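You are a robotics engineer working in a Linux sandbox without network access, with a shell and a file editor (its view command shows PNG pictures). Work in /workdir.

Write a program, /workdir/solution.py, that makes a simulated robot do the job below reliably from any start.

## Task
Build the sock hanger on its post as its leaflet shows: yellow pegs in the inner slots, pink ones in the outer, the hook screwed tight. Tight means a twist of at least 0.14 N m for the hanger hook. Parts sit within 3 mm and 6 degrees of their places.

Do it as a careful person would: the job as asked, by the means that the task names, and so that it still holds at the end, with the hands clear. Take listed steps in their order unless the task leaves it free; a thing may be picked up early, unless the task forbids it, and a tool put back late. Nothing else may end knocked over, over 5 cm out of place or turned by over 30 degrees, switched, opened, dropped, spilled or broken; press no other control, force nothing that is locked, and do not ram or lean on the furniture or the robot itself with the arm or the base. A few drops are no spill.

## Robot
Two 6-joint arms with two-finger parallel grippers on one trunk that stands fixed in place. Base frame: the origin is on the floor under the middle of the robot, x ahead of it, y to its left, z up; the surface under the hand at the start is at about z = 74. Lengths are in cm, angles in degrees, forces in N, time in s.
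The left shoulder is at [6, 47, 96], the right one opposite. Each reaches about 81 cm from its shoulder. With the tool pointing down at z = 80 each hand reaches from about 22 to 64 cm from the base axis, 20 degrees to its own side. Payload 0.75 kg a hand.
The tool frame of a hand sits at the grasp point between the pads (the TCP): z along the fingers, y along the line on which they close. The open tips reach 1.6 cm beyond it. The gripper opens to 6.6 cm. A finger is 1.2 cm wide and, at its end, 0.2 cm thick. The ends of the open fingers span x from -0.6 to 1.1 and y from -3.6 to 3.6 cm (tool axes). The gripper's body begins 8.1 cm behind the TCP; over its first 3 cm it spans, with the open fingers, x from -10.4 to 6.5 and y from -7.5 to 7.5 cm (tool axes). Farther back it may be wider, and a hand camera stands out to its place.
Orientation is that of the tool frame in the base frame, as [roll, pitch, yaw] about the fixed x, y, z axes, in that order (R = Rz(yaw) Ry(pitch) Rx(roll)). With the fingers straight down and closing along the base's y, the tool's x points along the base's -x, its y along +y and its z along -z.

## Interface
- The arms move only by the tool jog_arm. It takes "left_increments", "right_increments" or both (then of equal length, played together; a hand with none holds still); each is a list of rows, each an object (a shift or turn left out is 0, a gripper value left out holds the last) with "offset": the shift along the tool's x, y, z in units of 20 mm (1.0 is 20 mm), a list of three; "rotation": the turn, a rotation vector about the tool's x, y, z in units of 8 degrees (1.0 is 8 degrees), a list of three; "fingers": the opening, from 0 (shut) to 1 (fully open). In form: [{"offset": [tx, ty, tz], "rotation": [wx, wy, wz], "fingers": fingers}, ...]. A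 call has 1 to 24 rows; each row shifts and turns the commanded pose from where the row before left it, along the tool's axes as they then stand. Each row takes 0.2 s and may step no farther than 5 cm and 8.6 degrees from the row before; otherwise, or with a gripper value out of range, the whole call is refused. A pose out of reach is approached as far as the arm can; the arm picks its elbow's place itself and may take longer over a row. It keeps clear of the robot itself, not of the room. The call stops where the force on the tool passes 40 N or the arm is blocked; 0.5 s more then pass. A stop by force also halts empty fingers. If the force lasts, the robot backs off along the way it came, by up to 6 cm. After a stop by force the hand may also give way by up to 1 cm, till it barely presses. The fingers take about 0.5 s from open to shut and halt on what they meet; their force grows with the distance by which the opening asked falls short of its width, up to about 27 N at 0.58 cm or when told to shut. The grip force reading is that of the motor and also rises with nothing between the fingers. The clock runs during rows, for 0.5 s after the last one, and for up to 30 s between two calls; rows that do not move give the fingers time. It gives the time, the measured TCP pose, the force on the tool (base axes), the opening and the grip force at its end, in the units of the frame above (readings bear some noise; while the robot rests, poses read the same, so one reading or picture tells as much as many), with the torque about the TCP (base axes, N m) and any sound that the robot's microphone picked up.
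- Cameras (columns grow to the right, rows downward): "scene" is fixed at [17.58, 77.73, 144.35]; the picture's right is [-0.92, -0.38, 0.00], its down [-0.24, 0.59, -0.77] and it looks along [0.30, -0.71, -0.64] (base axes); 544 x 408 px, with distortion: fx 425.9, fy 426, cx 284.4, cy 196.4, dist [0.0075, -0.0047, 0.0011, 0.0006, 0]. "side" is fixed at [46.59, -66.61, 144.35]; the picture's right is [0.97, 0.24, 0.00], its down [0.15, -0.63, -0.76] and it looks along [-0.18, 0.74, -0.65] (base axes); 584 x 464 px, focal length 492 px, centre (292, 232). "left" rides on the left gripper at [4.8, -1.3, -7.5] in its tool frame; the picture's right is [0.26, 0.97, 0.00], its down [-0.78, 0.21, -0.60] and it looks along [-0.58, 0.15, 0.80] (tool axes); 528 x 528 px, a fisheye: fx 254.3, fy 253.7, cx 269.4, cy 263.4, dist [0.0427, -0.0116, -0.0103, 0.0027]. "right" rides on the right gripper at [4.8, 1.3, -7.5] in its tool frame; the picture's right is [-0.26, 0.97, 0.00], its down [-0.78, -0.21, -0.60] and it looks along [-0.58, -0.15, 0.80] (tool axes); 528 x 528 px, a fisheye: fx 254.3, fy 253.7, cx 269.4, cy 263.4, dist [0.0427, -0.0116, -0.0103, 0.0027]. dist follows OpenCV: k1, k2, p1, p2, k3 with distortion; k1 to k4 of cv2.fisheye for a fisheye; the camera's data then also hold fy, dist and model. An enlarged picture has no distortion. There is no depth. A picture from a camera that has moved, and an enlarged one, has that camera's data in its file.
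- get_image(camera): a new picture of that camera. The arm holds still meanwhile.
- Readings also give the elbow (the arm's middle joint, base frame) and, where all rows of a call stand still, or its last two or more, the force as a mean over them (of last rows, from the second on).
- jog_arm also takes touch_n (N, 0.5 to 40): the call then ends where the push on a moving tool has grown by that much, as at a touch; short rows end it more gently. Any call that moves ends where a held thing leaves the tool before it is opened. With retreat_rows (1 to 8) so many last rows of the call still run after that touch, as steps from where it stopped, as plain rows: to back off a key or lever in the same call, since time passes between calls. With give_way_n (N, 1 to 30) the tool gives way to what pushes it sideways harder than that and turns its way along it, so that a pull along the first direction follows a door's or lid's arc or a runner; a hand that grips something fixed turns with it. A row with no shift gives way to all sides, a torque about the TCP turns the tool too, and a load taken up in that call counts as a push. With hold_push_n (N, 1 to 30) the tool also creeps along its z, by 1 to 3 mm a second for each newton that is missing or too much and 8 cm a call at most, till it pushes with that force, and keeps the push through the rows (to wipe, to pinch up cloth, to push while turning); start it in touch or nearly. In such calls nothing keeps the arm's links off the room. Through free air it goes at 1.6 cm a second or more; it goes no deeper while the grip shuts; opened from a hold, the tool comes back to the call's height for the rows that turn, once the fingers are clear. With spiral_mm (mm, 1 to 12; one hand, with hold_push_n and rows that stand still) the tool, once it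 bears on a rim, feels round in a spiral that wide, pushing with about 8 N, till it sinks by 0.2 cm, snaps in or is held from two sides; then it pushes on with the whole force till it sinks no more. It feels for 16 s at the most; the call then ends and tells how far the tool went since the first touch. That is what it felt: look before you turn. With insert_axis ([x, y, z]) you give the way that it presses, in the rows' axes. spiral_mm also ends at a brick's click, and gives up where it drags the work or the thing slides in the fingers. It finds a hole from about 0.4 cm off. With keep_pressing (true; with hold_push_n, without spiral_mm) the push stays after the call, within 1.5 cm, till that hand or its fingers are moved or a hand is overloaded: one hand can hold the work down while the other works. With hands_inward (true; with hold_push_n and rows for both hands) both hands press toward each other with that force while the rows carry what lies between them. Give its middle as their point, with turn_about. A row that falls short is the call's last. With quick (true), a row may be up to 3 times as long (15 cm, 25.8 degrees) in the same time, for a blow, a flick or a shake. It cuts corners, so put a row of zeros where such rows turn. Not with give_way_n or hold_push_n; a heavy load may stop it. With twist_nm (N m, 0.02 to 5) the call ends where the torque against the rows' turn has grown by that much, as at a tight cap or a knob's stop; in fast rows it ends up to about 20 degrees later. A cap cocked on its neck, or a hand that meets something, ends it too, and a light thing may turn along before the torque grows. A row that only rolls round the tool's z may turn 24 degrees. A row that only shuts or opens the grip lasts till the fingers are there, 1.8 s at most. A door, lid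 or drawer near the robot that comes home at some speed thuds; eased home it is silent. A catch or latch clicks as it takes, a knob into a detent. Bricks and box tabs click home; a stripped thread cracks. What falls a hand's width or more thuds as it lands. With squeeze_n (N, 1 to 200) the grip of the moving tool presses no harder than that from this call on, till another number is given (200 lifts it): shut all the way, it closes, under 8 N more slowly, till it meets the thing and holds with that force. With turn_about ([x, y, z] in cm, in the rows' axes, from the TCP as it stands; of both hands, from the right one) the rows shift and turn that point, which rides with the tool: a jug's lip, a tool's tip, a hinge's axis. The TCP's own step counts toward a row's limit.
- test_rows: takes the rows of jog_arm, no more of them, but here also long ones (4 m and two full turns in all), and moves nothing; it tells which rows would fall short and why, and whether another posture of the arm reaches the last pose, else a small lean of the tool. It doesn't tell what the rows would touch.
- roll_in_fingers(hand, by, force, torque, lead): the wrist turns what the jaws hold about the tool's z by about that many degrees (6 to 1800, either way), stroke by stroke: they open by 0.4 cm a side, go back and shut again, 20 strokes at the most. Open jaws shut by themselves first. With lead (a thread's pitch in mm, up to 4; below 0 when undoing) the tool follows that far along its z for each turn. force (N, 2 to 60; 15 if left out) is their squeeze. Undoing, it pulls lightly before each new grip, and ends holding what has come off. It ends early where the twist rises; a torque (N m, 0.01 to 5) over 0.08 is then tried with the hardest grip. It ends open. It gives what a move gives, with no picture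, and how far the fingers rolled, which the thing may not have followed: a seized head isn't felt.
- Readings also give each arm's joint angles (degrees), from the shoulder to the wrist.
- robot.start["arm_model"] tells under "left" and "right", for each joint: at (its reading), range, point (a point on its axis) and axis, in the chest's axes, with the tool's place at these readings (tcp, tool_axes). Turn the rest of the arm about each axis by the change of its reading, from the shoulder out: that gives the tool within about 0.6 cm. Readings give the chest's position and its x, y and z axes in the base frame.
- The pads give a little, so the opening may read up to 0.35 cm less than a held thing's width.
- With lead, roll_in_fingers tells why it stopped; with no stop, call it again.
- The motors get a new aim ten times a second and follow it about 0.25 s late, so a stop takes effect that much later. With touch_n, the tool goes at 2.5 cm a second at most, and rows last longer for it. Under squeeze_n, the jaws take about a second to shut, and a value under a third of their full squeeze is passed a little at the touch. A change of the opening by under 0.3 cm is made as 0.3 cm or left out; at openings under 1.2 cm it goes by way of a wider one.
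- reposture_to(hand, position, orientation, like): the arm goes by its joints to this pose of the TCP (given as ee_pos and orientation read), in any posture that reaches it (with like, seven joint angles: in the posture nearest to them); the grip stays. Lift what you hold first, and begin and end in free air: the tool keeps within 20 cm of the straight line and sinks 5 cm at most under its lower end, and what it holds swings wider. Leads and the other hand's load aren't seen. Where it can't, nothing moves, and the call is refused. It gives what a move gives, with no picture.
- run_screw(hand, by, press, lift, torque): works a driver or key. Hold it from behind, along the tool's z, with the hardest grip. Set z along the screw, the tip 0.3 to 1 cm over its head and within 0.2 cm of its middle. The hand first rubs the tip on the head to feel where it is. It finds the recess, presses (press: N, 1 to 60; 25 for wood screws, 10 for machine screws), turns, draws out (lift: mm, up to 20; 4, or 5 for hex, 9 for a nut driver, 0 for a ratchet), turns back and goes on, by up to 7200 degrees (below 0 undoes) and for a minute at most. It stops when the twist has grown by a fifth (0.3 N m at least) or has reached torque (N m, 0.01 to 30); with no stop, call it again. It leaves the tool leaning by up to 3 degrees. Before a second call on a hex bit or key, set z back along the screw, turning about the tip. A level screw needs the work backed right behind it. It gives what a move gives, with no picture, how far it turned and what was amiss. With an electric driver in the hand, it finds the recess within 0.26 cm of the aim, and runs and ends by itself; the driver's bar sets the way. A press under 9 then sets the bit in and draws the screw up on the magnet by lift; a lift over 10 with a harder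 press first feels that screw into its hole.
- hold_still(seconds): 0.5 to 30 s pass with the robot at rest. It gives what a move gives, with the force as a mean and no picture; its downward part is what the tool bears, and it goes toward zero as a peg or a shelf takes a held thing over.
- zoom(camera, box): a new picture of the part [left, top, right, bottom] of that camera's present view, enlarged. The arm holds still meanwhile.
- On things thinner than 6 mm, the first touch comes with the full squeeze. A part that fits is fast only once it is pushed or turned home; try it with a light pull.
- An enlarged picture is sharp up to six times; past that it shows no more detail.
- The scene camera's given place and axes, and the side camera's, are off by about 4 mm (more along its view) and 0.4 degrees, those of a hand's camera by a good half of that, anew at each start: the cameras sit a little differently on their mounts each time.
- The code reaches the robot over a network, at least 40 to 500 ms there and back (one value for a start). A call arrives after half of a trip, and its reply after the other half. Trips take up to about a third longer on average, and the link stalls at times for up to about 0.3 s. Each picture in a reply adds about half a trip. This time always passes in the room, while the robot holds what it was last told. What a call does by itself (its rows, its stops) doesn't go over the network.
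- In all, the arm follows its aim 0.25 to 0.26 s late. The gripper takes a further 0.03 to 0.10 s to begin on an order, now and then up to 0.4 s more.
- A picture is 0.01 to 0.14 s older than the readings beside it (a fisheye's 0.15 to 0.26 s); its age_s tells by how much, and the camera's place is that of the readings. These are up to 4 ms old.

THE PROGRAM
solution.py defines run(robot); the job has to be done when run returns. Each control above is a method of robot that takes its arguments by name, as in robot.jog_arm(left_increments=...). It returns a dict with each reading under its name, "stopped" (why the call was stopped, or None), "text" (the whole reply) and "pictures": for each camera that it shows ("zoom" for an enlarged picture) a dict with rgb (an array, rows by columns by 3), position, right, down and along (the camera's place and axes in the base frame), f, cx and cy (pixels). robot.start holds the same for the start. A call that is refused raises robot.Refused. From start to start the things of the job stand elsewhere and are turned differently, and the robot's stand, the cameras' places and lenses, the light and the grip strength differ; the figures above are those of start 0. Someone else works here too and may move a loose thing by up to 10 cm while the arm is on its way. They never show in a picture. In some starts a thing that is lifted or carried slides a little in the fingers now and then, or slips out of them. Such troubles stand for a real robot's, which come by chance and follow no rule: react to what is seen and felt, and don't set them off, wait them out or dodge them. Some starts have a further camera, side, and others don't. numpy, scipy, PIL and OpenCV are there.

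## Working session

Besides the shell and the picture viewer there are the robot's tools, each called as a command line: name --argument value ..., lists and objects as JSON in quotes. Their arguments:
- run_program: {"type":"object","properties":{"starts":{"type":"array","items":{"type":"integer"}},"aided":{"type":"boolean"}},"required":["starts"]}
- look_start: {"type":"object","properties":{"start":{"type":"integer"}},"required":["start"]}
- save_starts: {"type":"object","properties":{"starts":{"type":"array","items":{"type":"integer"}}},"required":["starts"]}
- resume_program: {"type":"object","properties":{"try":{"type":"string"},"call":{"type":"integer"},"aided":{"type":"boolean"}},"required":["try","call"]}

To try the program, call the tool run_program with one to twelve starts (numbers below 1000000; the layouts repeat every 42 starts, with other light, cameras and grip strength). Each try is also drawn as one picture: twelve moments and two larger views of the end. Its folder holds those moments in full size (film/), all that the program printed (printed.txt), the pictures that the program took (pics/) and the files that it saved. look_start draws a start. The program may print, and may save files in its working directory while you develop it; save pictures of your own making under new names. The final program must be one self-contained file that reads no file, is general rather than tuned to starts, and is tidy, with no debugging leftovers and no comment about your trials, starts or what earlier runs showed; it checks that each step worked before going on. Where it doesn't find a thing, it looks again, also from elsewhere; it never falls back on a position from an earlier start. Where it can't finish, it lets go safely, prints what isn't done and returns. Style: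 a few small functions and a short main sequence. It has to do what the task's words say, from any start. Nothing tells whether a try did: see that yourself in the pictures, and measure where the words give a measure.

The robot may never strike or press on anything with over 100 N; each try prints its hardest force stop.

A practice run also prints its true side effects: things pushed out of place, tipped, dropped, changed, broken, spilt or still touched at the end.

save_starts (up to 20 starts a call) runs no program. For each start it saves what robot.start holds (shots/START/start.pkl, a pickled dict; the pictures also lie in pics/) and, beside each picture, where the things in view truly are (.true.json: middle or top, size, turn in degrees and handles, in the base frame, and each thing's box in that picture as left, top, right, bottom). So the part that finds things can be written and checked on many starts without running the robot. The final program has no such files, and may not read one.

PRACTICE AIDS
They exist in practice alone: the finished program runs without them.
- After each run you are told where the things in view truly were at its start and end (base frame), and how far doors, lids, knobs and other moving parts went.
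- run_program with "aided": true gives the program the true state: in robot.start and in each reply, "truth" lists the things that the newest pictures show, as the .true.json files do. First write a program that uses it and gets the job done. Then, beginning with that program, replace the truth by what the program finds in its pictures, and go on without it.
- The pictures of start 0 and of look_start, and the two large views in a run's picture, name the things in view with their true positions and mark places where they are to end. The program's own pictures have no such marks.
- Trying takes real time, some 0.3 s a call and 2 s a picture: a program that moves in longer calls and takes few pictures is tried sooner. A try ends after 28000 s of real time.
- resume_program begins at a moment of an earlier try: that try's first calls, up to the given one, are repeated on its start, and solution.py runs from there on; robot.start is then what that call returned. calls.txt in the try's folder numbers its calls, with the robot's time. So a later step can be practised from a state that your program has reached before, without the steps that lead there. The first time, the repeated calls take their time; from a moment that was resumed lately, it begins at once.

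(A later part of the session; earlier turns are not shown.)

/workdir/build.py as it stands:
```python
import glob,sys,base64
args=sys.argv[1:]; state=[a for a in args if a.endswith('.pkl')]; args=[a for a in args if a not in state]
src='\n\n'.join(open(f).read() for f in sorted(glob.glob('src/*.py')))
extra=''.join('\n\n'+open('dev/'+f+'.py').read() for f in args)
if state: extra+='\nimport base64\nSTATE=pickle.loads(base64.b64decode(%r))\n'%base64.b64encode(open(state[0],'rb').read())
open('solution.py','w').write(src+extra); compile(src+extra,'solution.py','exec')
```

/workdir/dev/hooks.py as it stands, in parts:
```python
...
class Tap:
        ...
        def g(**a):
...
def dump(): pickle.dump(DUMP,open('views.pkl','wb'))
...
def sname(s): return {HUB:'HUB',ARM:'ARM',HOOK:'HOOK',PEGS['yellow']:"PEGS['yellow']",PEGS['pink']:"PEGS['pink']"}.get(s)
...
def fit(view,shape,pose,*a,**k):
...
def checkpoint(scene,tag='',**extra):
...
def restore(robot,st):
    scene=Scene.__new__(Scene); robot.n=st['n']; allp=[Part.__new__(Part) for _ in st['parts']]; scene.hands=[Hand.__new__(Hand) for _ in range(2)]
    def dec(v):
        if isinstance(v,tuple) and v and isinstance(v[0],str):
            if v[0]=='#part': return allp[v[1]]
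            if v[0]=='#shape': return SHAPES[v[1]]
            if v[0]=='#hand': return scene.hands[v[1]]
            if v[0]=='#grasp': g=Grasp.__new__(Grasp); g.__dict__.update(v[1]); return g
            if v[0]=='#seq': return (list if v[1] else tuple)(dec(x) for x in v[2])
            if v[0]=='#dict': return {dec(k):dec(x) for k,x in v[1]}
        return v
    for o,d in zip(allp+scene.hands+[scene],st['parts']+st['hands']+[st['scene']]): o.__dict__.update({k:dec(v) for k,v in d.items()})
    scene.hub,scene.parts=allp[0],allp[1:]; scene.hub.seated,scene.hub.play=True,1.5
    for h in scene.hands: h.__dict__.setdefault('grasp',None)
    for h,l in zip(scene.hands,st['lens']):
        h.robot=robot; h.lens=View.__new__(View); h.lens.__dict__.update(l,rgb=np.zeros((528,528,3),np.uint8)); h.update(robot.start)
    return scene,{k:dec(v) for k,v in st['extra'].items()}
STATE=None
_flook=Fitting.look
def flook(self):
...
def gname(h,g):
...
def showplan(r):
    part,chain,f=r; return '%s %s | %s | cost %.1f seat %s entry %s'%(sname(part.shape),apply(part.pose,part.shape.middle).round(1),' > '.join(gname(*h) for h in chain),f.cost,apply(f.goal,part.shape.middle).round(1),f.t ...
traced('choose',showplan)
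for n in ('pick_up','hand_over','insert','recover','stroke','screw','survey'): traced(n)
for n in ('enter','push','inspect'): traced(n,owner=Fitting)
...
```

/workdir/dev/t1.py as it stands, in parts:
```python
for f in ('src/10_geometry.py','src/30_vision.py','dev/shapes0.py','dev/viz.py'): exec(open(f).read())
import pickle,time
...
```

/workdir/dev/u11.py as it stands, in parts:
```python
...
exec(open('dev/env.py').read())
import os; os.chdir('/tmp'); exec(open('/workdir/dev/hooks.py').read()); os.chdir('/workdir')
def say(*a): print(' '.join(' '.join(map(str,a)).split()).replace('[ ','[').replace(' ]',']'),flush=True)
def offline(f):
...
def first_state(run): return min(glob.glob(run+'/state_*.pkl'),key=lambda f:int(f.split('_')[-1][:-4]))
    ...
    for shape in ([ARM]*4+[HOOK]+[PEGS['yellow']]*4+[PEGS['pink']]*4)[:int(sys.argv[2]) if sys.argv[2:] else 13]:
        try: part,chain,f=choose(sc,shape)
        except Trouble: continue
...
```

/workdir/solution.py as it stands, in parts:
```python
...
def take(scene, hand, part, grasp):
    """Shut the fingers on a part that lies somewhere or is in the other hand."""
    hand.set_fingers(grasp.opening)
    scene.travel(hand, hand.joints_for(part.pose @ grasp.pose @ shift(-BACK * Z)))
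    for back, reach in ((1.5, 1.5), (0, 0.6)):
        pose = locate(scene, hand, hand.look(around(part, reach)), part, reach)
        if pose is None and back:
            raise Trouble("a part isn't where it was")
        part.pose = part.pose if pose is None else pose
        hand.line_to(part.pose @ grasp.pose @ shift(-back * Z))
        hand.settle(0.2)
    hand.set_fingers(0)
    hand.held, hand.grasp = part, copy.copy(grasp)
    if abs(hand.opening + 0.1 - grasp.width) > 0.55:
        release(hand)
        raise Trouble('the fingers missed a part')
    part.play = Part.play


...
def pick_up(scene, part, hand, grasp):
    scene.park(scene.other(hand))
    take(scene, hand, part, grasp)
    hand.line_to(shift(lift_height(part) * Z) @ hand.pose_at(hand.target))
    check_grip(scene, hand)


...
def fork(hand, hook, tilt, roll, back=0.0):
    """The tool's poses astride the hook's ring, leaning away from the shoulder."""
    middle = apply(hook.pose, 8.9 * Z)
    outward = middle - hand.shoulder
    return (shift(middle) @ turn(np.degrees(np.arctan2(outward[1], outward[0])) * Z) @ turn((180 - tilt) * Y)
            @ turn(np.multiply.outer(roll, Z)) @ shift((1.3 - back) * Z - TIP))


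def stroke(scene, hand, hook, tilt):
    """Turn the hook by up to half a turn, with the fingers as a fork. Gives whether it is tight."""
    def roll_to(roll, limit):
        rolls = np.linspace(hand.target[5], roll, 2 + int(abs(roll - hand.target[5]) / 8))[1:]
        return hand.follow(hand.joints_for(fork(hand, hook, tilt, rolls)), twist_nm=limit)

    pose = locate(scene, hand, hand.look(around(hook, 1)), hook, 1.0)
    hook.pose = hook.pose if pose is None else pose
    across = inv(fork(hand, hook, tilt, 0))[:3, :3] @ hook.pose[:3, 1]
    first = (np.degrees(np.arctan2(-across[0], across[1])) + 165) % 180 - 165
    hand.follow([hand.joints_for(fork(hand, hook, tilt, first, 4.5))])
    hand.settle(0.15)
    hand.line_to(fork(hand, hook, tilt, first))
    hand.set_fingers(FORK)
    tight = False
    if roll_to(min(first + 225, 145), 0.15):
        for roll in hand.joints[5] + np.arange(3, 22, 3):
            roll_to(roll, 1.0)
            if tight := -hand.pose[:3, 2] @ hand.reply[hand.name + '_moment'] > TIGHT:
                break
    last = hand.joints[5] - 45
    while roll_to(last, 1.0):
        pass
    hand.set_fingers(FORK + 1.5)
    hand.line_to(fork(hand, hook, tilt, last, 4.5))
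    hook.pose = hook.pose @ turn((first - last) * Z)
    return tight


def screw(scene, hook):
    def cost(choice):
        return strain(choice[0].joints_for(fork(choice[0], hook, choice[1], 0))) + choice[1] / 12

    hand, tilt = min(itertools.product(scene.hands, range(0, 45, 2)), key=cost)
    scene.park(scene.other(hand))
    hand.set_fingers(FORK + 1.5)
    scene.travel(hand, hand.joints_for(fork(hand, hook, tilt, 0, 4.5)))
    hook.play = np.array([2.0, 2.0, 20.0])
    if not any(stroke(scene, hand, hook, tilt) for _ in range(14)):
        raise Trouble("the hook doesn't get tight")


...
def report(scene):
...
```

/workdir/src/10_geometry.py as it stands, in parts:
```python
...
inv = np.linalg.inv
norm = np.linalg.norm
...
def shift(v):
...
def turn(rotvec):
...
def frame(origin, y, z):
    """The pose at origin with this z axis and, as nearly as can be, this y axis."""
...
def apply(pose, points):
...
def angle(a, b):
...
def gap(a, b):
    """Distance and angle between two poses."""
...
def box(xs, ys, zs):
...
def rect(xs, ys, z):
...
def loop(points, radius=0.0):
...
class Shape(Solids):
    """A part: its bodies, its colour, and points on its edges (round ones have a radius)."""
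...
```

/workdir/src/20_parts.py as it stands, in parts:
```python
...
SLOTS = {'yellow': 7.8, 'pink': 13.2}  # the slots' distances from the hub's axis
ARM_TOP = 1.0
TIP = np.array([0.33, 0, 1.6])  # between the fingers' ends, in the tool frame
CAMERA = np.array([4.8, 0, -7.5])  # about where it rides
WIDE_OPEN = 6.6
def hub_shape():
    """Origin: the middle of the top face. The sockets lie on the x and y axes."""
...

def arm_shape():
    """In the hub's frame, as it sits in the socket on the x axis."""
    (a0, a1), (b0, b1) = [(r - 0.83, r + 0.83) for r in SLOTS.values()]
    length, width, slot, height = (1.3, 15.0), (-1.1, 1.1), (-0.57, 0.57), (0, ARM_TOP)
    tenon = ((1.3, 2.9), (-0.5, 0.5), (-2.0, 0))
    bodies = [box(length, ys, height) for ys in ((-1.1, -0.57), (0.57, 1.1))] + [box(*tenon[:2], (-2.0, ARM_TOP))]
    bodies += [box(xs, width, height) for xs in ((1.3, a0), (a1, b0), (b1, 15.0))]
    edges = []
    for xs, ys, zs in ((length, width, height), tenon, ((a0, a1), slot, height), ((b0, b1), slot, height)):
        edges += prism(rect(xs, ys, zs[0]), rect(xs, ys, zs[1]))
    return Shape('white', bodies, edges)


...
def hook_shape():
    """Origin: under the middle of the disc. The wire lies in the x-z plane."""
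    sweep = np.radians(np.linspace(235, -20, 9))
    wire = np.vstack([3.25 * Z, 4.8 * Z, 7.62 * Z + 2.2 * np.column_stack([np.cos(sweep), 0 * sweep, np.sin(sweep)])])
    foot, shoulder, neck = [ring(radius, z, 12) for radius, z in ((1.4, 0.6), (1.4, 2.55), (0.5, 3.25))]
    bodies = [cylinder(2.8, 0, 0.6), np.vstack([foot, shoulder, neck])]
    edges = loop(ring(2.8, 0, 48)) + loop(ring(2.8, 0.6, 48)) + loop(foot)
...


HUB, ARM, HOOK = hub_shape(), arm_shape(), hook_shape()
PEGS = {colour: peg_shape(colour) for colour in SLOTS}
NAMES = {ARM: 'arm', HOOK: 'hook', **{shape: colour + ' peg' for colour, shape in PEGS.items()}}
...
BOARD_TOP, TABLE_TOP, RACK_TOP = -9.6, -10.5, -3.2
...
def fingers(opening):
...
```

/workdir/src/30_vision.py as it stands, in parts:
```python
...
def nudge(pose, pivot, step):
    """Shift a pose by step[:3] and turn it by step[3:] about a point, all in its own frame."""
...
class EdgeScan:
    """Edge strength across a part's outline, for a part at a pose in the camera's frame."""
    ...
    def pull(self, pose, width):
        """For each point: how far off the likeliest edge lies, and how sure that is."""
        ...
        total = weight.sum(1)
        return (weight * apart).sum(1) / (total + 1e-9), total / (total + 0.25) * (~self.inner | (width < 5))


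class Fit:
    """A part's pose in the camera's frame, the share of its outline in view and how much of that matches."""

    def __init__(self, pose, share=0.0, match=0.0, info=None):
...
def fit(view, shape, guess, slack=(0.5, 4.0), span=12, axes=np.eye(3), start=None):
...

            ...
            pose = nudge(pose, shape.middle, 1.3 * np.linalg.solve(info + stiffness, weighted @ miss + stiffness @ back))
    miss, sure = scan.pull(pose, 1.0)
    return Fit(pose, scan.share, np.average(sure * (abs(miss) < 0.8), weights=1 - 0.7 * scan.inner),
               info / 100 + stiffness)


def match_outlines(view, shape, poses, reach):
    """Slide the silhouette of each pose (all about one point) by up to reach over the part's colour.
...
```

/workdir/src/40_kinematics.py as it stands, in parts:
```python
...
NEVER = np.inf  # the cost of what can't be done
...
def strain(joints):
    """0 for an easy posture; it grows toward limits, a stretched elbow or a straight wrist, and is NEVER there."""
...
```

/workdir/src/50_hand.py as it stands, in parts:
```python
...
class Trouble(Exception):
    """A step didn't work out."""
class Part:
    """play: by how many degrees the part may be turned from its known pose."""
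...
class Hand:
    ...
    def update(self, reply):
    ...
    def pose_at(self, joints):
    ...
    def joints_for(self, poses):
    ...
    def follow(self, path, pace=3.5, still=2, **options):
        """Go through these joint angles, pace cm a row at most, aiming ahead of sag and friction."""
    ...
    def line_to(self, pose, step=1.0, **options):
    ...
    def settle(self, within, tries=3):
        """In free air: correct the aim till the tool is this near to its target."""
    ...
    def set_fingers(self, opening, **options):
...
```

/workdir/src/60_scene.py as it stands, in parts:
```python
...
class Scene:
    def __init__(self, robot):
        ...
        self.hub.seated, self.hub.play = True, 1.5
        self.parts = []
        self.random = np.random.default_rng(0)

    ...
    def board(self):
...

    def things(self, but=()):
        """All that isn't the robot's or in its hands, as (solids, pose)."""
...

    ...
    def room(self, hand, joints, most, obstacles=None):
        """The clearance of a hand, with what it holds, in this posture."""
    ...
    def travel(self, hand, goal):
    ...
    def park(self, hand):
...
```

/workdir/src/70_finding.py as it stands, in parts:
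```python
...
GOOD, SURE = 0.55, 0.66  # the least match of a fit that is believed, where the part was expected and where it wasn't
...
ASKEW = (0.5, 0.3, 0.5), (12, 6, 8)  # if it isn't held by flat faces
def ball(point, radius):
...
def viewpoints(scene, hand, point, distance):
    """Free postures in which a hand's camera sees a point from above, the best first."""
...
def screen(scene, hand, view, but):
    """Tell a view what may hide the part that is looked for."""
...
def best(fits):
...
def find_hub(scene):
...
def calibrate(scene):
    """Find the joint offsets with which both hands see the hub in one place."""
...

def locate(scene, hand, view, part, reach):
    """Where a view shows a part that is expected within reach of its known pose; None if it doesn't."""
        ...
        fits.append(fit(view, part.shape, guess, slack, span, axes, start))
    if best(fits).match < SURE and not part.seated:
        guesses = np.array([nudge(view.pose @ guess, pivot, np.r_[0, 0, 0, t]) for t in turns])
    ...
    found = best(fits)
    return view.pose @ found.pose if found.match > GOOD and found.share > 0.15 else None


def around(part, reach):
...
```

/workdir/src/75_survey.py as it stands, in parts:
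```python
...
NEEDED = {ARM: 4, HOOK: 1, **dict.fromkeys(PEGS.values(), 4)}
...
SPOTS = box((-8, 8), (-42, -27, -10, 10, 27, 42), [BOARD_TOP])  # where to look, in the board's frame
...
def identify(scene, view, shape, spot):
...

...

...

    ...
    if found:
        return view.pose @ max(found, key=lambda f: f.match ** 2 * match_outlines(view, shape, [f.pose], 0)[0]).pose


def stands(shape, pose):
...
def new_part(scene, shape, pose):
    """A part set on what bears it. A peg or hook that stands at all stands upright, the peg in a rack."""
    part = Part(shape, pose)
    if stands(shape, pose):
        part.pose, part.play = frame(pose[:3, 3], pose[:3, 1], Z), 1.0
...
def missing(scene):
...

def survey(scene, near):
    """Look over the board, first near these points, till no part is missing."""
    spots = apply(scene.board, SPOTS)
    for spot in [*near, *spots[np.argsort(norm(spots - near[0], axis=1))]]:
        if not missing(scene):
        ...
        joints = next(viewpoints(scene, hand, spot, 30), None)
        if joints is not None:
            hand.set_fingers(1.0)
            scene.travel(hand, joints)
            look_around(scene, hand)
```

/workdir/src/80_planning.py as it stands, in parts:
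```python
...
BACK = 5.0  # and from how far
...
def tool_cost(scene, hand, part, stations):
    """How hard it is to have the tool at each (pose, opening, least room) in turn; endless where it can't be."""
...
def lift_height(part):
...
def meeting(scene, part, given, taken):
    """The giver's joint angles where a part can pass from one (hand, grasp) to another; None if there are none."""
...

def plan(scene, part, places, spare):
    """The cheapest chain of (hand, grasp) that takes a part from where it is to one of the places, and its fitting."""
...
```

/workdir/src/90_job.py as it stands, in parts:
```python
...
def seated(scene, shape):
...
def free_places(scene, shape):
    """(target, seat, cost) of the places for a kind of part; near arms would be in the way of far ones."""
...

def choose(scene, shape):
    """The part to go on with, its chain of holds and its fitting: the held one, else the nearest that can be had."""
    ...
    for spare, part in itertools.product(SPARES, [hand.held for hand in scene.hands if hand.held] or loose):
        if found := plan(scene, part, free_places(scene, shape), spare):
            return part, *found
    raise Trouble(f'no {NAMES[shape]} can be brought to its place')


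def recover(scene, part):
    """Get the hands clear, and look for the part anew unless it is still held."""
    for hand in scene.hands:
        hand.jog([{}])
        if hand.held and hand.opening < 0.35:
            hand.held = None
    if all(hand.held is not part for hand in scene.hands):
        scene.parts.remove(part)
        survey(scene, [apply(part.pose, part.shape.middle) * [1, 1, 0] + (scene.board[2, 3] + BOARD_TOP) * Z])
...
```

```bash
cd /workdir && python - <<'E'
import re
def sub(f,a,b,n=1):
    s=open('src/'+f).read(); assert s.count(a)>=1,(f,a); open('src/'+f,'w').write(s.replace(a,b) if n==0 else s.replace(a,b,n))
# tenon
sub('20_parts.py',"""    return Shape('white', bodies, edges)
""","""    root, end = [rect(*tenon[:2], z) for z in (0, -2.0)]
    return Shape('white', bodies, edges), Shape('white', bodies, loop(end) + [(a, b, 0) for a, b in zip(root, end)], 0.07)
""")
sub('20_parts.py','''def arm_shape():
    """In the hub's frame, as it sits in the socket on the x axis."""''','''def arm_shapes():
    """An arm, and its tenon's edges alone; in the hub's frame, as it sits in the socket on the x axis."""''')
sub('20_parts.py',"HUB, ARM, HOOK = hub_shape(), arm_shape(), hook_shape()","HUB, (ARM, TENON), HOOK = hub_shape(), arm_shapes(), hook_shape()\nFLIP = shift(ARM_TOP * Z) @ turn(180 * X)  # turns an arm upside down")
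sub('30_vision.py',"""        return (weight * apart).sum(1) / (total + 1e-9), total / (total + 0.25) * (~self.inner | (width < 5))
""","""        return (weight * apart).sum(1) / (total + 1e-9), total / (total + 0.25) * (~self.inner | (width < 5))

    def hits(self, pose):
        miss, sure = self.pull(pose, 1.0)
        return sure * (abs(miss) < 0.8)
""")
sub('30_vision.py',"""    miss, sure = scan.pull(pose, 1.0)
    return Fit(pose, scan.share, np.average(sure * (abs(miss) < 0.8), weights=1 - 0.7 * scan.inner),
               info / 100 + stiffness)""","""    return Fit(pose, scan.share, np.average(scan.hits(pose), weights=1 - 0.7 * scan.inner), info / 100 + stiffness)""")
sub('70_finding.py',"def locate(scene, hand, view, part, reach):","def locate(scene, hand, view, part, reach, least=GOOD):")
sub('70_finding.py',"if best(fits).match < SURE and not part.seated:","if best(fits).match < least + 0.05 and not part.seated:")
sub('70_finding.py',"""    return view.pose @ found.pose if found.match > GOOD and found.share > 0.15 else None
""","""    return view.pose @ found.pose if found.match > least and found.share > 0.15 else None


def upside_down(view, pose):
    \"\"\"Whether a view shows that an arm's tenon is on the other side than this pose has it.\"\"\"
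    def tenon(found):
        scan = EdgeScan(view, TENON, found.pose, 5)
        return (scan.hits(found.pose) - 0.42).sum() if scan.share else 0

    def evidence(guess):
        fits = [fit(view, ARM, nudge(guess, 0.5 * Z, np.r_[0, 0, 0, roll * X]), span=span)
                for roll in range(-18, 19, 6) for span in (8, 16)]
        return max(tenon(found) for found in fits if found.match > best(fits).match - 0.05)

    return evidence(inv(view.pose) @ pose @ FLIP) > evidence(inv(view.pose) @ pose) + 12
""")
sub('75_survey.py',"""        return view.pose @ max(found, key=lambda f: f.match ** 2 * match_outlines(view, shape, [f.pose], 0)[0]).pose
""","""        pose = view.pose @ max(found, key=lambda f: f.match ** 2 * match_outlines(view, shape, [f.pose], 0)[0]).pose
        return pose @ FLIP if shape is ARM and upside_down(view, pose) else pose
""")
sub('75_survey.py','''    """A part set on what bears it. A peg or hook that stands at all stands upright, the peg in a rack."""
    part = Part(shape, pose)
''','''    """A part set on what bears it: an arm on a face, a peg that stands in a rack, a hook that stands on its disc."""
    part = Part(shape, pose)
    roll = (np.degrees(np.arctan2(pose[2, 1], pose[2, 2])) + 45) % 90 - 45
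    if shape is ARM and abs(roll) < 20:
        part.pose, part.play = nudge(pose, 0.5 * Z, np.r_[0, 0, 0, -roll * X]), np.array([1.5, 4, 4])
''')
sub('75_survey.py',"""    spots = apply(scene.board, SPOTS)
""","""    spots = apply(scene.board, SPOTS + scene.random.normal(0, [2, 2, 0], SPOTS.shape))
""")
sub('75_survey.py',"""            hand.set_fingers(1.0)
""","""            scene.park(scene.other(hand))
            hand.set_fingers(1.0)
""")
sub('60_scene.py',"""    def things(self, but=()):""","""    def shift_seated(self, part, pose):
        \"\"\"Note where a seated part shows. All that is built on the hub goes along with it.\"\"\"
        step = shift(apply(pose - part.pose, part.shape.middle))
        for other in [part] + [other for other in self.parts if other.seated and part is self.hub]:
            other.pose = step @ other.pose

    def things(self, but=()):""")
E
cat > src/78_fitting.py <<'E'
# ---------------------------------------------------------------- fitting a held part into its hole


class Mate:
    """How a part goes in: how deep, how deep the hand takes it, how far it dips and tilts to find the hole,
    and the corners that may lead, each with the way to its walls."""

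    def __init__(self, depth, carry, dip, tilt, entries):
        self.depth, self.carry, self.dip, self.tilt, self.entries = depth, carry, dip, np.array([*tilt, 0]), entries


MATES = {ARM: Mate(2.0, 2.0, 1.0, (13, 9), [([2.1, 0, -2] + way * [0.8, 0.5, 0], way) for way in box((-1, 1), (-1, 1), [0])]),
         HOOK: Mate(1.4, 0.9, 0.6, (-14, -14), [(0.45 * way, -way) for way in (X, -X, Y, -Y)]),
         **dict.fromkeys(PEGS.values(), Mate(5.8, 2.5, 0.8, (13, 0), [(0.5 * way - 5.8 * Z, way) for way in (Y, -Y)]))}


def check_grip(scene, hand):
    """See how the held part sits in the fingers. Gives whether it was made out."""
    view = hand.look(around(hand.held, 1))
    pose = locate(scene, hand, view, hand.held, 1.5)
    if pose is not None:
        hand.grasp.pose = inv(pose) @ view.pose @ inv(hand.mount)
        hand.update(hand.reply)
    return pose is not None


class Fitting:
    """A part's way to its seat on a target. Its lowest corner leads; toward points to the walls that it is drawn to."""

    def __init__(self, scene, hand, part, grasp, target, seat, cost, entry):
        self.scene, self.hand, self.part, self.grasp = scene, hand, part, grasp
        self.target, self.seat, self.goal = target, seat, target.pose @ seat
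        self.mate, (self.corner, self.toward) = MATES[part.shape], entry
        home, wide = self.tool(0, 0, -self.mate.carry), grasp.opening
        self.cost = cost + grasp.awkward + scene.random.uniform(0, 0.2) + tool_cost(scene, hand, part, [
            (home @ shift(-0.3 * Z), wide, 0.2), (self.tool(1, 0, -0.5), grasp.width, 0.5),
            (self.waiting(), grasp.width, 1.0), (home @ shift(-BACK * Z), wide, 0.5)])

    def tool(self, lean, aside, height):
        """The tool's pose with the corner so far past its walls and so high over the rim."""
        tilt = turn(lean * np.cross(Z, self.toward) * self.mate.tilt)
        return (self.goal @ shift(self.corner + aside * self.toward + (self.mate.depth + height) * Z) @ tilt
                @ shift(-self.corner) @ self.grasp.pose)

    def waiting(self):
        return self.tool(1, 0, 2) @ shift(-1.5 * Z)

    def see_target(self):
        view = self.hand.look(around(self.target, 1))
        pose = locate(self.scene, self.hand, view, self.target, 1.0)
        if pose is not None:
            self.goal = pose @ self.seat
            self.scene.shift_seated(self.target, pose)

    def look(self):
        """Gives how far the corner is past its walls, and its height over the rim."""
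        check_grip(self.scene, self.hand)
        self.see_target()
        off = apply(inv(self.goal) @ self.part.pose, self.corner) - self.corner
        return (off * self.toward)[self.toward != 0], off[2] - self.mate.depth

    def enter(self):
        """Dip the corner into the hole, draw it to the walls and set the part upright. Gives whether it is in."""
        hand, dip = self.hand, self.mate.dip
        for _ in range(4):
            hand.line_to(self.tool(1, -0.35, 0.7), 0.7)
            hand.settle(0.15, 1)
            if abs(self.look()[0] + 0.35).max() < 0.22:
                break
        hand.line_to(self.tool(1, -0.35, -dip), 0.3, still=0)
        aside = np.full(3, 0.3)
        for _ in range(3):
            hand.line_to(self.tool(1, aside, -dip), 0.2)
            past, height = self.look()
            if past.max() > 0.2 and height > -0.15:
                return False
            if past.min() > -0.13:
                break
            aside[self.toward != 0] = np.where(past < -0.13, aside[self.toward != 0] + 0.25, 0.25)
        hand.line_to(self.tool(0, 0.15, -dip - 0.7), 0.12)
        return self.look()[1] < -0.5

    def push(self):
        """Take the part in as far as the hand has to."""
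        carry, whole = self.mate.carry, self.mate.carry == self.mate.depth
        for beyond in (0.6, 1.2, 1.8) if whole else (0, 0.4, 0.8):
            self.hand.line_to(self.tool(0, 0, -carry - beyond), 0.4)
            if self.look()[1] < (0.2 if whole else 0.6) - carry:
                break

    def inspect(self):
        """How high the part that was let go stands over its seat; None if it isn't to be seen there."""
        scene, hand, part = self.scene, self.hand, self.part
        others = itertools.islice(viewpoints(scene, hand, apply(self.goal, self.corner * [1, 1, 0]), 20), 0, 40, 20)
        for joints in itertools.chain([None], others):
            if joints is not None:
                scene.travel(hand, joints)
            self.see_target()
            view = hand.look(around(part, 1.5))
            screen(scene, hand, view, part)
            goal = inv(view.pose) @ self.goal
            found = best(fit(view, part.shape, goal @ shift(height * Z), ((0.2, 0.2, 0.5), 3), span)
                         for height in np.arange(0, self.mate.depth - 0.5, 0.3) for span in (8, 16, 24))
            if found.match > GOOD:
                return (apply(inv(goal) @ found.pose, self.corner) - self.corner)[2]
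E
cat > src/85_skills.py <<'E'
# ---------------------------------------------------------------- taking, passing, placing and screwing

FORK = 3.0  # the opening with which the fingers turn the hook by its ring
TIGHT = 0.4  # N m as the wrist reads it, which leaves room for its friction
FREE_SPOTS = box(range(-11, 13, 4), range(-36, 37, 4), [BOARD_TOP])  # to put a part down, in the board's frame


def sight(scene, hand, part, reach, least):
    """Look at a part that is about to be taken. Gives whether it was made out."""
    giver, view, expected = scene.other(hand), hand.look(around(part, reach)), part.pose
    pose = locate(scene, hand, view, part, reach, least)
    if pose is None:
        return False
    part.pose = pose
    if part.shape is ARM and upside_down(view, pose):
        part.pose = pose @ FLIP
        if giver.held:
            giver.grasp.pose, giver.grasp.awkward = FLIP @ giver.grasp.pose, NEVER
    if gap(part.pose, expected)[1] > 20 or norm(apply(part.pose - expected, part.shape.middle)) > 2:
        raise Trouble(f'the {NAMES[part.shape]} lies otherwise than was thought')
    return True


def take(scene, hand, part, grasp):
    """Shut the fingers on a part that lies somewhere or is in the other hand."""
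    passed = scene.other(hand).held is part
    grasp.risk += 1.5
    hand.set_fingers(grasp.opening)
    scene.travel(hand, hand.joints_for(part.pose @ grasp.pose @ shift(-BACK * Z)))
    if not sight(scene, hand, part, 1.5, GOOD if passed else SURE):
        scene.forget(part)
        raise Trouble(f"the {NAMES[part.shape]} isn't where it was")
    for back in (1.5, 0):
        hand.line_to(part.pose @ grasp.pose @ shift(-back * Z))
        hand.settle(0.2)
        if back:
            sight(scene, hand, part, 0.6, GOOD)
    hand.set_fingers(0)
    hand.held, hand.grasp = part, copy.copy(grasp)
    if abs(hand.opening + 0.1 - grasp.width) > 0.55:
        release(hand)
        scene.forget(part)
        raise Trouble(f'the fingers missed the {NAMES[part.shape]}')
    if hand.opening > grasp.width - 0.05:
        hand.grasp.slack = ASKEW
    grasp.risk, part.play = grasp.risk - 1.5, Part.play


def release(hand):
    hand.follow([hand.joints], still=0)
    hand.set_fingers(hand.grasp.opening)
    hand.held = None
    hand.line_to(hand.pose @ shift(-BACK * Z))


def pick_up(scene, part, hand, grasp):
    scene.park(scene.other(hand))
    take(scene, hand, part, grasp)
    hand.line_to(shift(lift_height(part) * Z) @ hand.pose_at(hand.target))
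    check_grip(scene, hand)


def hand_over(scene, part, given, taken):
    (giver, _), (taker, grasp) = given, taken
    scene.park(taker)
    scene.travel(giver, meeting(scene, part, given, taken))
    check_grip(scene, giver)
    take(scene, taker, part, grasp)
    release(giver)
    scene.park(giver)
    taker.update(giver.reply)
    check_grip(scene, taker)


def resting_tool(scene, hand, turned):
    """The tool's pose, turned like this but for its heading, with the held part on a free spot; None if there is none."""
    part = hand.held
    corners = np.vstack([apply(turned @ inv(hand.grasp.pose), part.shape.extent), apply(turned, ball(TIP, 1.0))])
    spots = apply(scene.board, FREE_SPOTS[norm(FREE_SPOTS[:, :2], axis=1) > 20])
    tools = (shift(spots)[:, None] @ turn(np.arange(0, 360, 20)[:, None] * Z)
             @ shift(-np.r_[corners[:, :2].mean(0), corners[:, 2].min()]) @ turned).reshape(-1, 4, 4)
    costs = sum(strain(hand.joints_for(shift(height * Z) @ tools @ shift(-back * Z))) for height, back in ((3, 0), (0, BACK)))
    costs += norm(tools[:, :2, 3] - hand.pose[:2, 3], axis=1) / 20
    others = scene.things()[1:]
    return next((tools[k] for k in np.argsort(costs) if costs[k] < NEVER
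                 and scene.room(hand, hand.joints_for(tools[k]), 3, others) >= 3
                 and tool_cost(scene, hand, part, [(tools[k] @ shift(-back * Z), hand.grasp.opening, 0.5)
                                                   for back in (0, BACK)]) < NEVER), None)


def put_down(scene, hand):
    """Set the held part on a free spot of the board; the hook on its disc, if that can be."""
    part = hand.held
    turns = [hand.grasp.pose] * (part.shape is HOOK) + [turn(tilt * Y) for tilt in (180, 150)]
    tool = next((tool for turned in turns if (tool := resting_tool(scene, hand, turned)) is not None), None)
    if tool is None:
        raise Trouble(f'there is no room to put the {NAMES[part.shape]} down')
    scene.park(scene.other(hand))
    scene.travel(hand, hand.joints_for(shift(3 * Z) @ tool))
    hand.line_to(shift(-0.5 * Z) @ tool, 0.5, touch_n=25)
    release(hand)
    scene.forget(part)


def insert(scene, fitting):
    hand, part, target = fitting.hand, fitting.part, fitting.target
    scene.park(scene.other(hand))
    scene.travel(hand, hand.joints_for(fitting.waiting()))
    if not check_grip(scene, hand):
        put_down(scene, hand)
        raise Trouble(f"the {NAMES[part.shape]} isn't made out in the fingers")
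    fitting.see_target()
    if not any(fitting.enter() for _ in range(3)):
        hand.grasp.awkward += 2
        hand.line_to(fitting.waiting())
        raise Trouble(f"the {NAMES[part.shape]} doesn't go in")
    fitting.push()
    release(hand)
    part.pose, part.seated, part.play = target.pose @ fitting.seat, True, 2.5
    height = fitting.inspect()
    if height is None:
        scene.forget(part)
        raise Trouble(f"the {NAMES[part.shape]} didn't stay in its place")


def fork(hand, hook, tilt, roll, back=0.0):
    """The tool's poses astride the hook's ring, leaning away from the shoulder."""
    middle = apply(hook.pose, RING * Z)
    outward = middle - hand.shoulder
    return (shift(middle) @ turn(np.degrees(np.arctan2(outward[1], outward[0])) * Z) @ turn((180 - tilt) * Y)
            @ turn(np.multiply.outer(roll, Z)) @ shift((1.1 - back) * Z - TIP))


def stroke(scene, hand, hook, tilt):
    """Turn the hook by up to half a turn, with the fingers as a fork. Gives whether it is tight."""
    def roll_to(roll, limit):
        rolls = np.linspace(hand.target[5], roll, 2 + int(abs(roll - hand.target[5]) / 8))[1:]
        return hand.follow(hand.joints_for(fork(hand, hook, tilt, rolls)), twist_nm=limit)

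    view = hand.look(around(hook, 1))
    for yaw in (0, 30, -30, 60, -60, 90, -90, 120, -120, 150, -150, 180):
        guess, hook.pose = hook.pose, hook.pose @ turn(yaw * Z)
        pose = locate(scene, hand, view, hook, 1.0, SURE)
        hook.pose = guess if pose is None else frame(pose[:3, 3], pose[:3, 1], Z)
        if pose is not None:
            break
    else:
        raise Trouble("the hook isn't to be seen on the hub")
    across = inv(fork(hand, hook, tilt, 0))[:3, :3] @ hook.pose[:3, 1]
    first = (np.degrees(np.arctan2(-across[0], across[1])) + 165) % 180 - 165
    hand.follow([hand.joints_for(fork(hand, hook, tilt, first, 5.5))])
    hand.settle(0.15)
    hand.line_to(fork(hand, hook, tilt, first))
    hand.set_fingers(FORK)
    tight = False
    if roll_to(min(first + 225, 145), 0.15):
        for roll in hand.joints[5] + np.arange(3, 25, 3):
            roll_to(roll, 1.0)
            if tight := -hand.pose[:3, 2] @ hand.reply[hand.name + '_moment'] > TIGHT:
                break
    last = hand.joints[5] - 35
    while roll_to(last, 1.0):
        pass
    hand.set_fingers(FORK + 1.5)
    hand.line_to(fork(hand, hook, tilt, last, 5.5))
    hook.pose = hook.pose @ turn((first - last) * Z)
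    return tight


def screw(scene, hook):
    def cost(choice):
        return strain(choice[0].joints_for(fork(choice[0], hook, choice[1], 0))) + choice[1] / 12

    hand, tilt = min(itertools.product(scene.hands, range(0, 45, 2)), key=cost)
    scene.park(scene.other(hand))
    hand.set_fingers(FORK + 1.5)
    scene.travel(hand, hand.joints_for(fork(hand, hook, tilt, 0, 5.5)))
    hook.play = np.array([2.0, 2.0, 20.0])
    if not any(stroke(scene, hand, hook, tilt) for _ in range(16)):
        raise Trouble("the hook doesn't get tight")
E
python - <<'E'
def sub(f,a,b,n=1):
    s=open('/workdir/src/'+f).read(); assert s.count(a)>=1,(f,a); open('/workdir/src/'+f,'w').write(s.replace(a,b,n))
sub('20_parts.py',"ARM_TOP = 1.0\n","ARM_TOP = 1.0\nRING = 7.62  # how high the middle of the hook's ring is\n")
sub('20_parts.py',"7.62 * Z + 2.2","RING * Z + 2.2")
sub('60_scene.py',"""    def shift_seated(""","""    def forget(self, part):
        \"\"\"Unless it is in a hand, a part has to be looked for again, first where it was.\"\"\"
        if part in self.parts and all(hand.held is not part for hand in self.hands):
            self.parts.remove(part)
            self.hints.insert(0, apply(part.pose, part.shape.middle) * [1, 1, 0] + (self.board[2, 3] + BOARD_TOP) * Z)

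    def shift_seated(""")
sub('60_scene.py',"        self.parts = []\n","        self.parts, self.hints = [], []\n")
sub('75_survey.py','''def survey(scene, near):
    """Look over the board, first near these points, till no part is missing."""
''','''def survey(scene):
    """Look over the board, first where there are hints, till no part is missing."""
    near, scene.hints = scene.hints or [scene.board[:3, 3] + BOARD_TOP * Z], []
''')
sub('75_survey.py',"""        if joints is not None:
            scene.park""","""        if joints is not None and not hand.held:
            scene.park""")
s=open('/workdir/src/90_job.py').read()
s=s[:s.index('def recover')]+'''def recover(scene):
    """Note what the fingers have lost, and look for all that is missing."""
    reply = scene.hands[0].robot.hold_still(seconds=0.5)
    for hand in scene.hands:
        hand.update(reply)
        if hand.held and hand.opening < 0.35:
            part, hand.held = hand.held, None
            scene.forget(part)
    if not any(hand.held for hand in scene.hands):
        survey(scene)


def bring(scene, shape, finish):
    """Take a part of this kind through its chain of holds and finish with it; after a trouble, start afresh."""
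    troubles = []
    while len(troubles) < 8:
        try:
            if troubles:
                recover(scene)
            for _ in range(6):
                part, chain, fitting = choose(scene, shape)
                if chain[0][0].held is not part:
                    pick_up(scene, part, *chain[0])
                elif len(chain) > 1:
                    hand_over(scene, part, *chain[:2])
                else:
                    return finish(scene, fitting)
            raise Trouble(f'the {NAMES[shape]} only goes from hand to hand')
        except Trouble as trouble:
            troubles.append(trouble)
    raise troubles[-1]


def stand_hook(scene):
    """A hook that lies would roll away when the board is jogged."""
    if any(part.shape is HOOK and not stands(HOOK, part.pose) for part in scene.parts):
        bring(scene, HOOK, lambda scene, fitting: put_down(scene, fitting.hand))
        survey(scene)


def get_ready(scene):
    for hand in scene.hands[::-1]:
        scene.park(hand)
    find_hub(scene)
    calibrate(scene)
    scene.hints = list(apply(scene.board, np.array([[0, 25, BOARD_TOP], [-2, -27, BOARD_TOP]])))
    survey(scene)
'''
s=s.replace('''    raise Trouble(f'no {NAMES[shape]} can be brought to its place')''','''    for hand in scene.hands:
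        if hand.held:
            put_down(scene, hand)
    for part in loose:
        scene.forget(part)
    raise Trouble(f'no {NAMES[shape]} can be brought to its place')''')
open('/workdir/src/90_job.py','w').write(s)
E
cat > dev/x18.py <<'E'
def run(robot):
    robot=Tap(robot); t0=time.time()
    try:
        if STATE: scene,_=restore(robot,STATE)
        else:
            scene=Scene(robot); get_ready(scene); say('STEP missing',[sname(s) for s in missing(scene)]); checkpoint(scene,'survey')
        if not any(p.seated for p in scene.parts): stand_hook(scene); checkpoint(scene,'stood')
        for shape,count in NEEDED.items():
            while len(seated(scene,shape))<count:
                bring(scene,shape,insert); part=LASTPART[0]; say('STEP truth',[(t['name'][:10],t['centre'],t['tilt']) for t in TRUTH[0] or [] if norm(t['centre']-apply(part.pose,shape.middle))<3.5]); checkpoint(scene,NAMES[shape])
            if shape is HOOK and not getattr(scene,'tight',0): screw(scene,seated(scene,HOOK)[0]); scene.tight=1; checkpoint(scene,'tight')
        for hand in scene.hands: scene.park(hand)
        print('DONE',end=' ')
    except Exception as e: say(traceback.format_exc()); print('EXC',repr(e)[:80],end=' ')
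    finally: print(report(scene),'cpu %.0f real %.0f'%(time.process_time(),time.time()-t0)); dump()
E
python - <<'E'
s=open('/workdir/dev/hooks.py').read()
s=s.replace("    part,chain,f=r; return","    part,chain,f=r; LASTPART[0]=part; return").replace("STATE=None\n","STATE=None; LASTPART=[None]\n")
s=s.replace("'stroke','screw','survey')","'stroke','screw','survey','put_down')")
s=s.replace("    for h in scene.hands: h.__dict__.setdefault('grasp',None)\n","    for h in scene.hands: h.__dict__.setdefault('grasp',None)\n    scene.__dict__.setdefault('hints',[])\n")
s+='''
_ud=upside_down
def upside_down(view,pose):
    r=_ud(view,pose)
    if r: say('STEP FLIPPED view',getattr(view,'id',None))
    return r
'''
open('/workdir/dev/hooks.py','w').write(s)
E
python build.py hooks x18 && cat > dev/u20.py <<'E'
__name__='x'; exec(open('dev/u11.py').read())
# can the hook be stood up?
for s in range(12):
    sc=offline(first_state(f'runs/020_start{s}'))
    hk=[p for p in sc.parts if p.shape is HOOK]
    if not hk: print(s,'no hook'); continue
    print(s,'tilt %.0f'%angle(hk[0].pose[:3,2],Z),'ringz %.2f'%hk[0].pose[2,1],end=' ')
    r=plan(sc,hk[0],free_places(sc,HOOK),1.6) or plan(sc,hk[0],free_places(sc,HOOK),0.9)
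    if not r: print('no plan'); continue
    chain,f=r; h,g=chain[-1]; h.held,h.grasp=hk[0],g; h.pose=hk[0].pose@g.pose; t0=time.time()
    T=resting_tool(sc,h,g.pose); say(' > '.join(gname(*c) for c in chain),'|',None if T is None else (apply(inv(sc.board)@T@inv(g.pose),0*Z).round(1),h.joints_for(T).round()),'%.1fs'%(time.time()-t0))
E
python dev/u20.py
```

```text
0 tilt 0 ringz 0.00 r tip[0.3 0. 9.1] z[0.5 0. -0.9] x[-0.9 0. -0.5] w0.8 | (array([-11.1, -23.9, -9.6]), array([36., 19., 112., 34., 62., -123.])) 0.0s
1 tilt 92 ringz 0.00 r tip[-0.4 0. 9.5] z[-0.9 0. -0.5] x[0.5 0. -0.9] w0.8 | (array([-11.2, -19.9, -9.6]), array([76., 39., 94., -64., 74., 130.])) 0.0s
2 tilt 85 ringz -0.00 r tip[0.4 0. 9.5] z[0.9 0. -0.5] x[-0.5 0. -0.9] w0.8 | (array([-11. , -27.9, -9.6]), array([-5., 27., 117., 61., 74., -144.])) 0.0s
3 tilt 92 ringz 0.00 r tip[0.4 0. 9.6] z[1. 0. -0.3] x[-0.3 0. -1.] w0.8 | (array([-10.9, -20.1, -9.6]), array([68., 49., 84., -52., 105., 144.])) 0.0s
4 tilt 92 ringz -0.21 r tip[-0.2 0.4 1.5] z[-0.4 0.8 -0.5] x[-0.2 0.4 0.9] w2.7 | None 0.3s
5 tilt 92 ringz -0.01 r tip[0.4 0. 9.6] z[1. 0. -0.3] x[-0.3 0. -1.] w0.8 | (array([-10.9, -24.1, -9.6]), array([66., 46., 92., -53., 101., 146.])) 0.0s
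6 tilt 91 ringz 0.01 r tip[0.4 0. 9.3] z[0.7 0. -0.7] x[-0.7 0. -0.7] w0.8 | (array([-10.9, -20.1, -9.6]), array([65., 27., 106., -47., 70., 131.])) 0.0s
7 tilt 91 ringz -0.01 r tip[0.4 0. 9.6] z[1. 0. -0.3] x[0.3 0. 1.] w0.8 | (array([-11. , -23.9, -9.6]), array([7., 32., 129., 101., 71., 19.])) 0.1s
8 tilt 92 ringz -0.00 r tip[0.4 0. 9.3] z[0.7 0. -0.7] x[-0.7 0. -0.7] w0.8 | (array([-10.9, -28. , -9.6]), array([39., 14., 129., -77., 39., 124.])) 0.0s
9 tilt 95 ringz 0.01 r tip[0.4 0. 9.5] z[0.9 0. -0.5] x[-0.5 0. -0.9] w0.8 | (array([-10.9, -24. , -9.6]), array([65., 29., 114., -89., 52., 136.])) 0.0s
10 tilt 92 ringz 0.00 r tip[0.4 0. 9.6] z[1. 0. -0.3] x[0.3 0. 1.] w0.8 | (array([-11. , -27.9, -9.6]), array([-0., 35., 121., 93., 72., 25.])) 0.0s
11 tilt 92 ringz -0.04 r tip[0.2 0.3 1.6] z[0.5 0.8 -0.3] x[0.1 0.2 1.] w2.7 | None 0.2s
```

```bash
cd /workdir && python - <<'E'
def sub(f,a,b,n=1):
    s=open('/workdir/'+f).read(); assert s.count(a)>=1,(f,a); open('/workdir/'+f,'w').write(s.replace(a,b,n))
sub('src/75_survey.py',"if joints is not None and not hand.held:","if joints is not None:")
sub('src/90_job.py',"def choose(scene, shape):","def choose(scene, shape, places):")
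sub('src/90_job.py',"plan(scene, part, free_places(scene, shape), spare)","plan(scene, part, places, spare)")
sub('src/90_job.py',"def bring(scene, shape, finish):","def bring(scene, shape, places, finish):")
sub('src/90_job.py',"choose(scene, shape)\n","choose(scene, shape, places)\n")
sub('src/90_job.py',"""        bring(scene, HOOK, lambda scene, fitting: put_down(scene, fitting.hand))""","""        spot = turn(45 * Z) @ shift([-11, -24, BOARD_TOP])
        places = [(scene.hub, spot @ turn(yaw * Z), 0) for yaw in range(0, 360, 20)]
        bring(scene, HOOK, places, lambda scene, fitting: put_down(scene, fitting.hand))""")
sub('dev/x18.py',"bring(scene,shape,insert)","bring(scene,shape,free_places(scene,shape),insert)")
sub('dev/u11.py',"choose(sc,shape)","choose(sc,shape,free_places(sc,shape))")
sub('dev/u20.py',"    r=plan(sc,hk[0],free_places(sc,HOOK),1.6) or plan(sc,hk[0],free_places(sc,HOOK),0.9)","    P=[(sc.hub,turn(45*Z)@shift([-11,-24,BOARD_TOP])@turn(y*Z),0) for y in range(0,360,20)]; r=plan(sc,hk[0],P,1.6) or plan(sc,hk[0],P,0.9)")
E
python dev/u20.py | cut -c1-150; python build.py hooks x18
```

```text
0 tilt 0 ringz 0.00 r tip[0.2 0. 9.] z[0.3 0. -1.] x[-1. 0. -0.3] w0.8 | (array([-10.9, -24.1, -9.6]), array([59., 13., 117., -20., 49., 92.])) 0.0s
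1 tilt 92 ringz 0.00 r tip[-0.4 0. 9.5] z[-0.9 0. -0.5] x[0.5 0. -0.9] w0.8 | (array([-11.2, -19.9, -9.6]), array([76., 39., 94., -64., 74., 130.])) 0
2 tilt 85 ringz -0.00 r tip[0.4 0. 9.5] z[0.9 0. -0.5] x[-0.5 0. -0.9] w0.8 | (array([-11. , -27.9, -9.6]), array([-5., 27., 117., 61., 74., -144.])) 
3 tilt 92 ringz 0.00 r tip[0.3 -0.2 1.3] z[0.6 -0.4 -0.7] x[-0.6 0.4 -0.7] w2.7 | (array([-10.9, -24. , -9.6]), array([62., 36., 110., -47., 64., 145.
4 tilt 92 ringz -0.21 r tip[-0.2 0.4 1.5] z[-0.4 0.8 -0.5] x[0.2 -0.4 -0.9] w2.7 | (array([-10.9, -36.1, -9.6]), array([-24., 35., 135., 70., 63., -16
5 tilt 92 ringz -0.01 r tip[0.3 -0.2 1.3] z[0.6 -0.4 -0.7] x[-0.6 0.4 -0.7] w2.7 | (array([-10.8, -28. , -9.6]), array([60., 30., 126., -68., 50., 148
6 tilt 91 ringz 0.01 r tip[0.4 0. 9.3] z[0.7 0. -0.7] x[-0.7 0. -0.7] w0.8 | (array([-10.9, -20.1, -9.6]), array([65., 27., 106., -47., 70., 131.])) 0
7 tilt 91 ringz -0.01 r tip[0.4 0. 9.6] z[1. 0. -0.3] x[0.3 0. 1.] w0.8 | (array([-11. , -23.9, -9.6]), array([7., 32., 129., 101., 71., 19.])) 0.1s
8 tilt 92 ringz -0.00 r tip[0.4 0. 9.3] z[0.7 0. -0.7] x[-0.7 0. -0.7] w0.8 | (array([-10.9, -28. , -9.6]), array([39., 14., 129., -77., 39., 124.])) 
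9 tilt 95 ringz 0.01 r tip[0.4 0. 9.5] z[0.9 0. -0.5] x[-0.5 0. -0.9] w0.8 | (array([-10.9, -24. , -9.6]), array([65., 29., 114., -89., 52., 136.])) 0
10 tilt 92 ringz 0.00 r tip[0.4 0. 9.6] z[1. 0. -0.3] x[0.3 0. 1.] w0.8 | (array([-11. , -27.9, -9.6]), array([-0., 35., 121., 93., 72., 25.])) 0.0s
11 tilt 92 ringz -0.04 r tip[0.4 -0. 1.5] z[0.9 -0. -0.5] x[-0.5 0. -0.9] w2.7 | (array([-11. , -35.9, -9.6]), array([-2., 36., 130., 90., 59., -164.]
```

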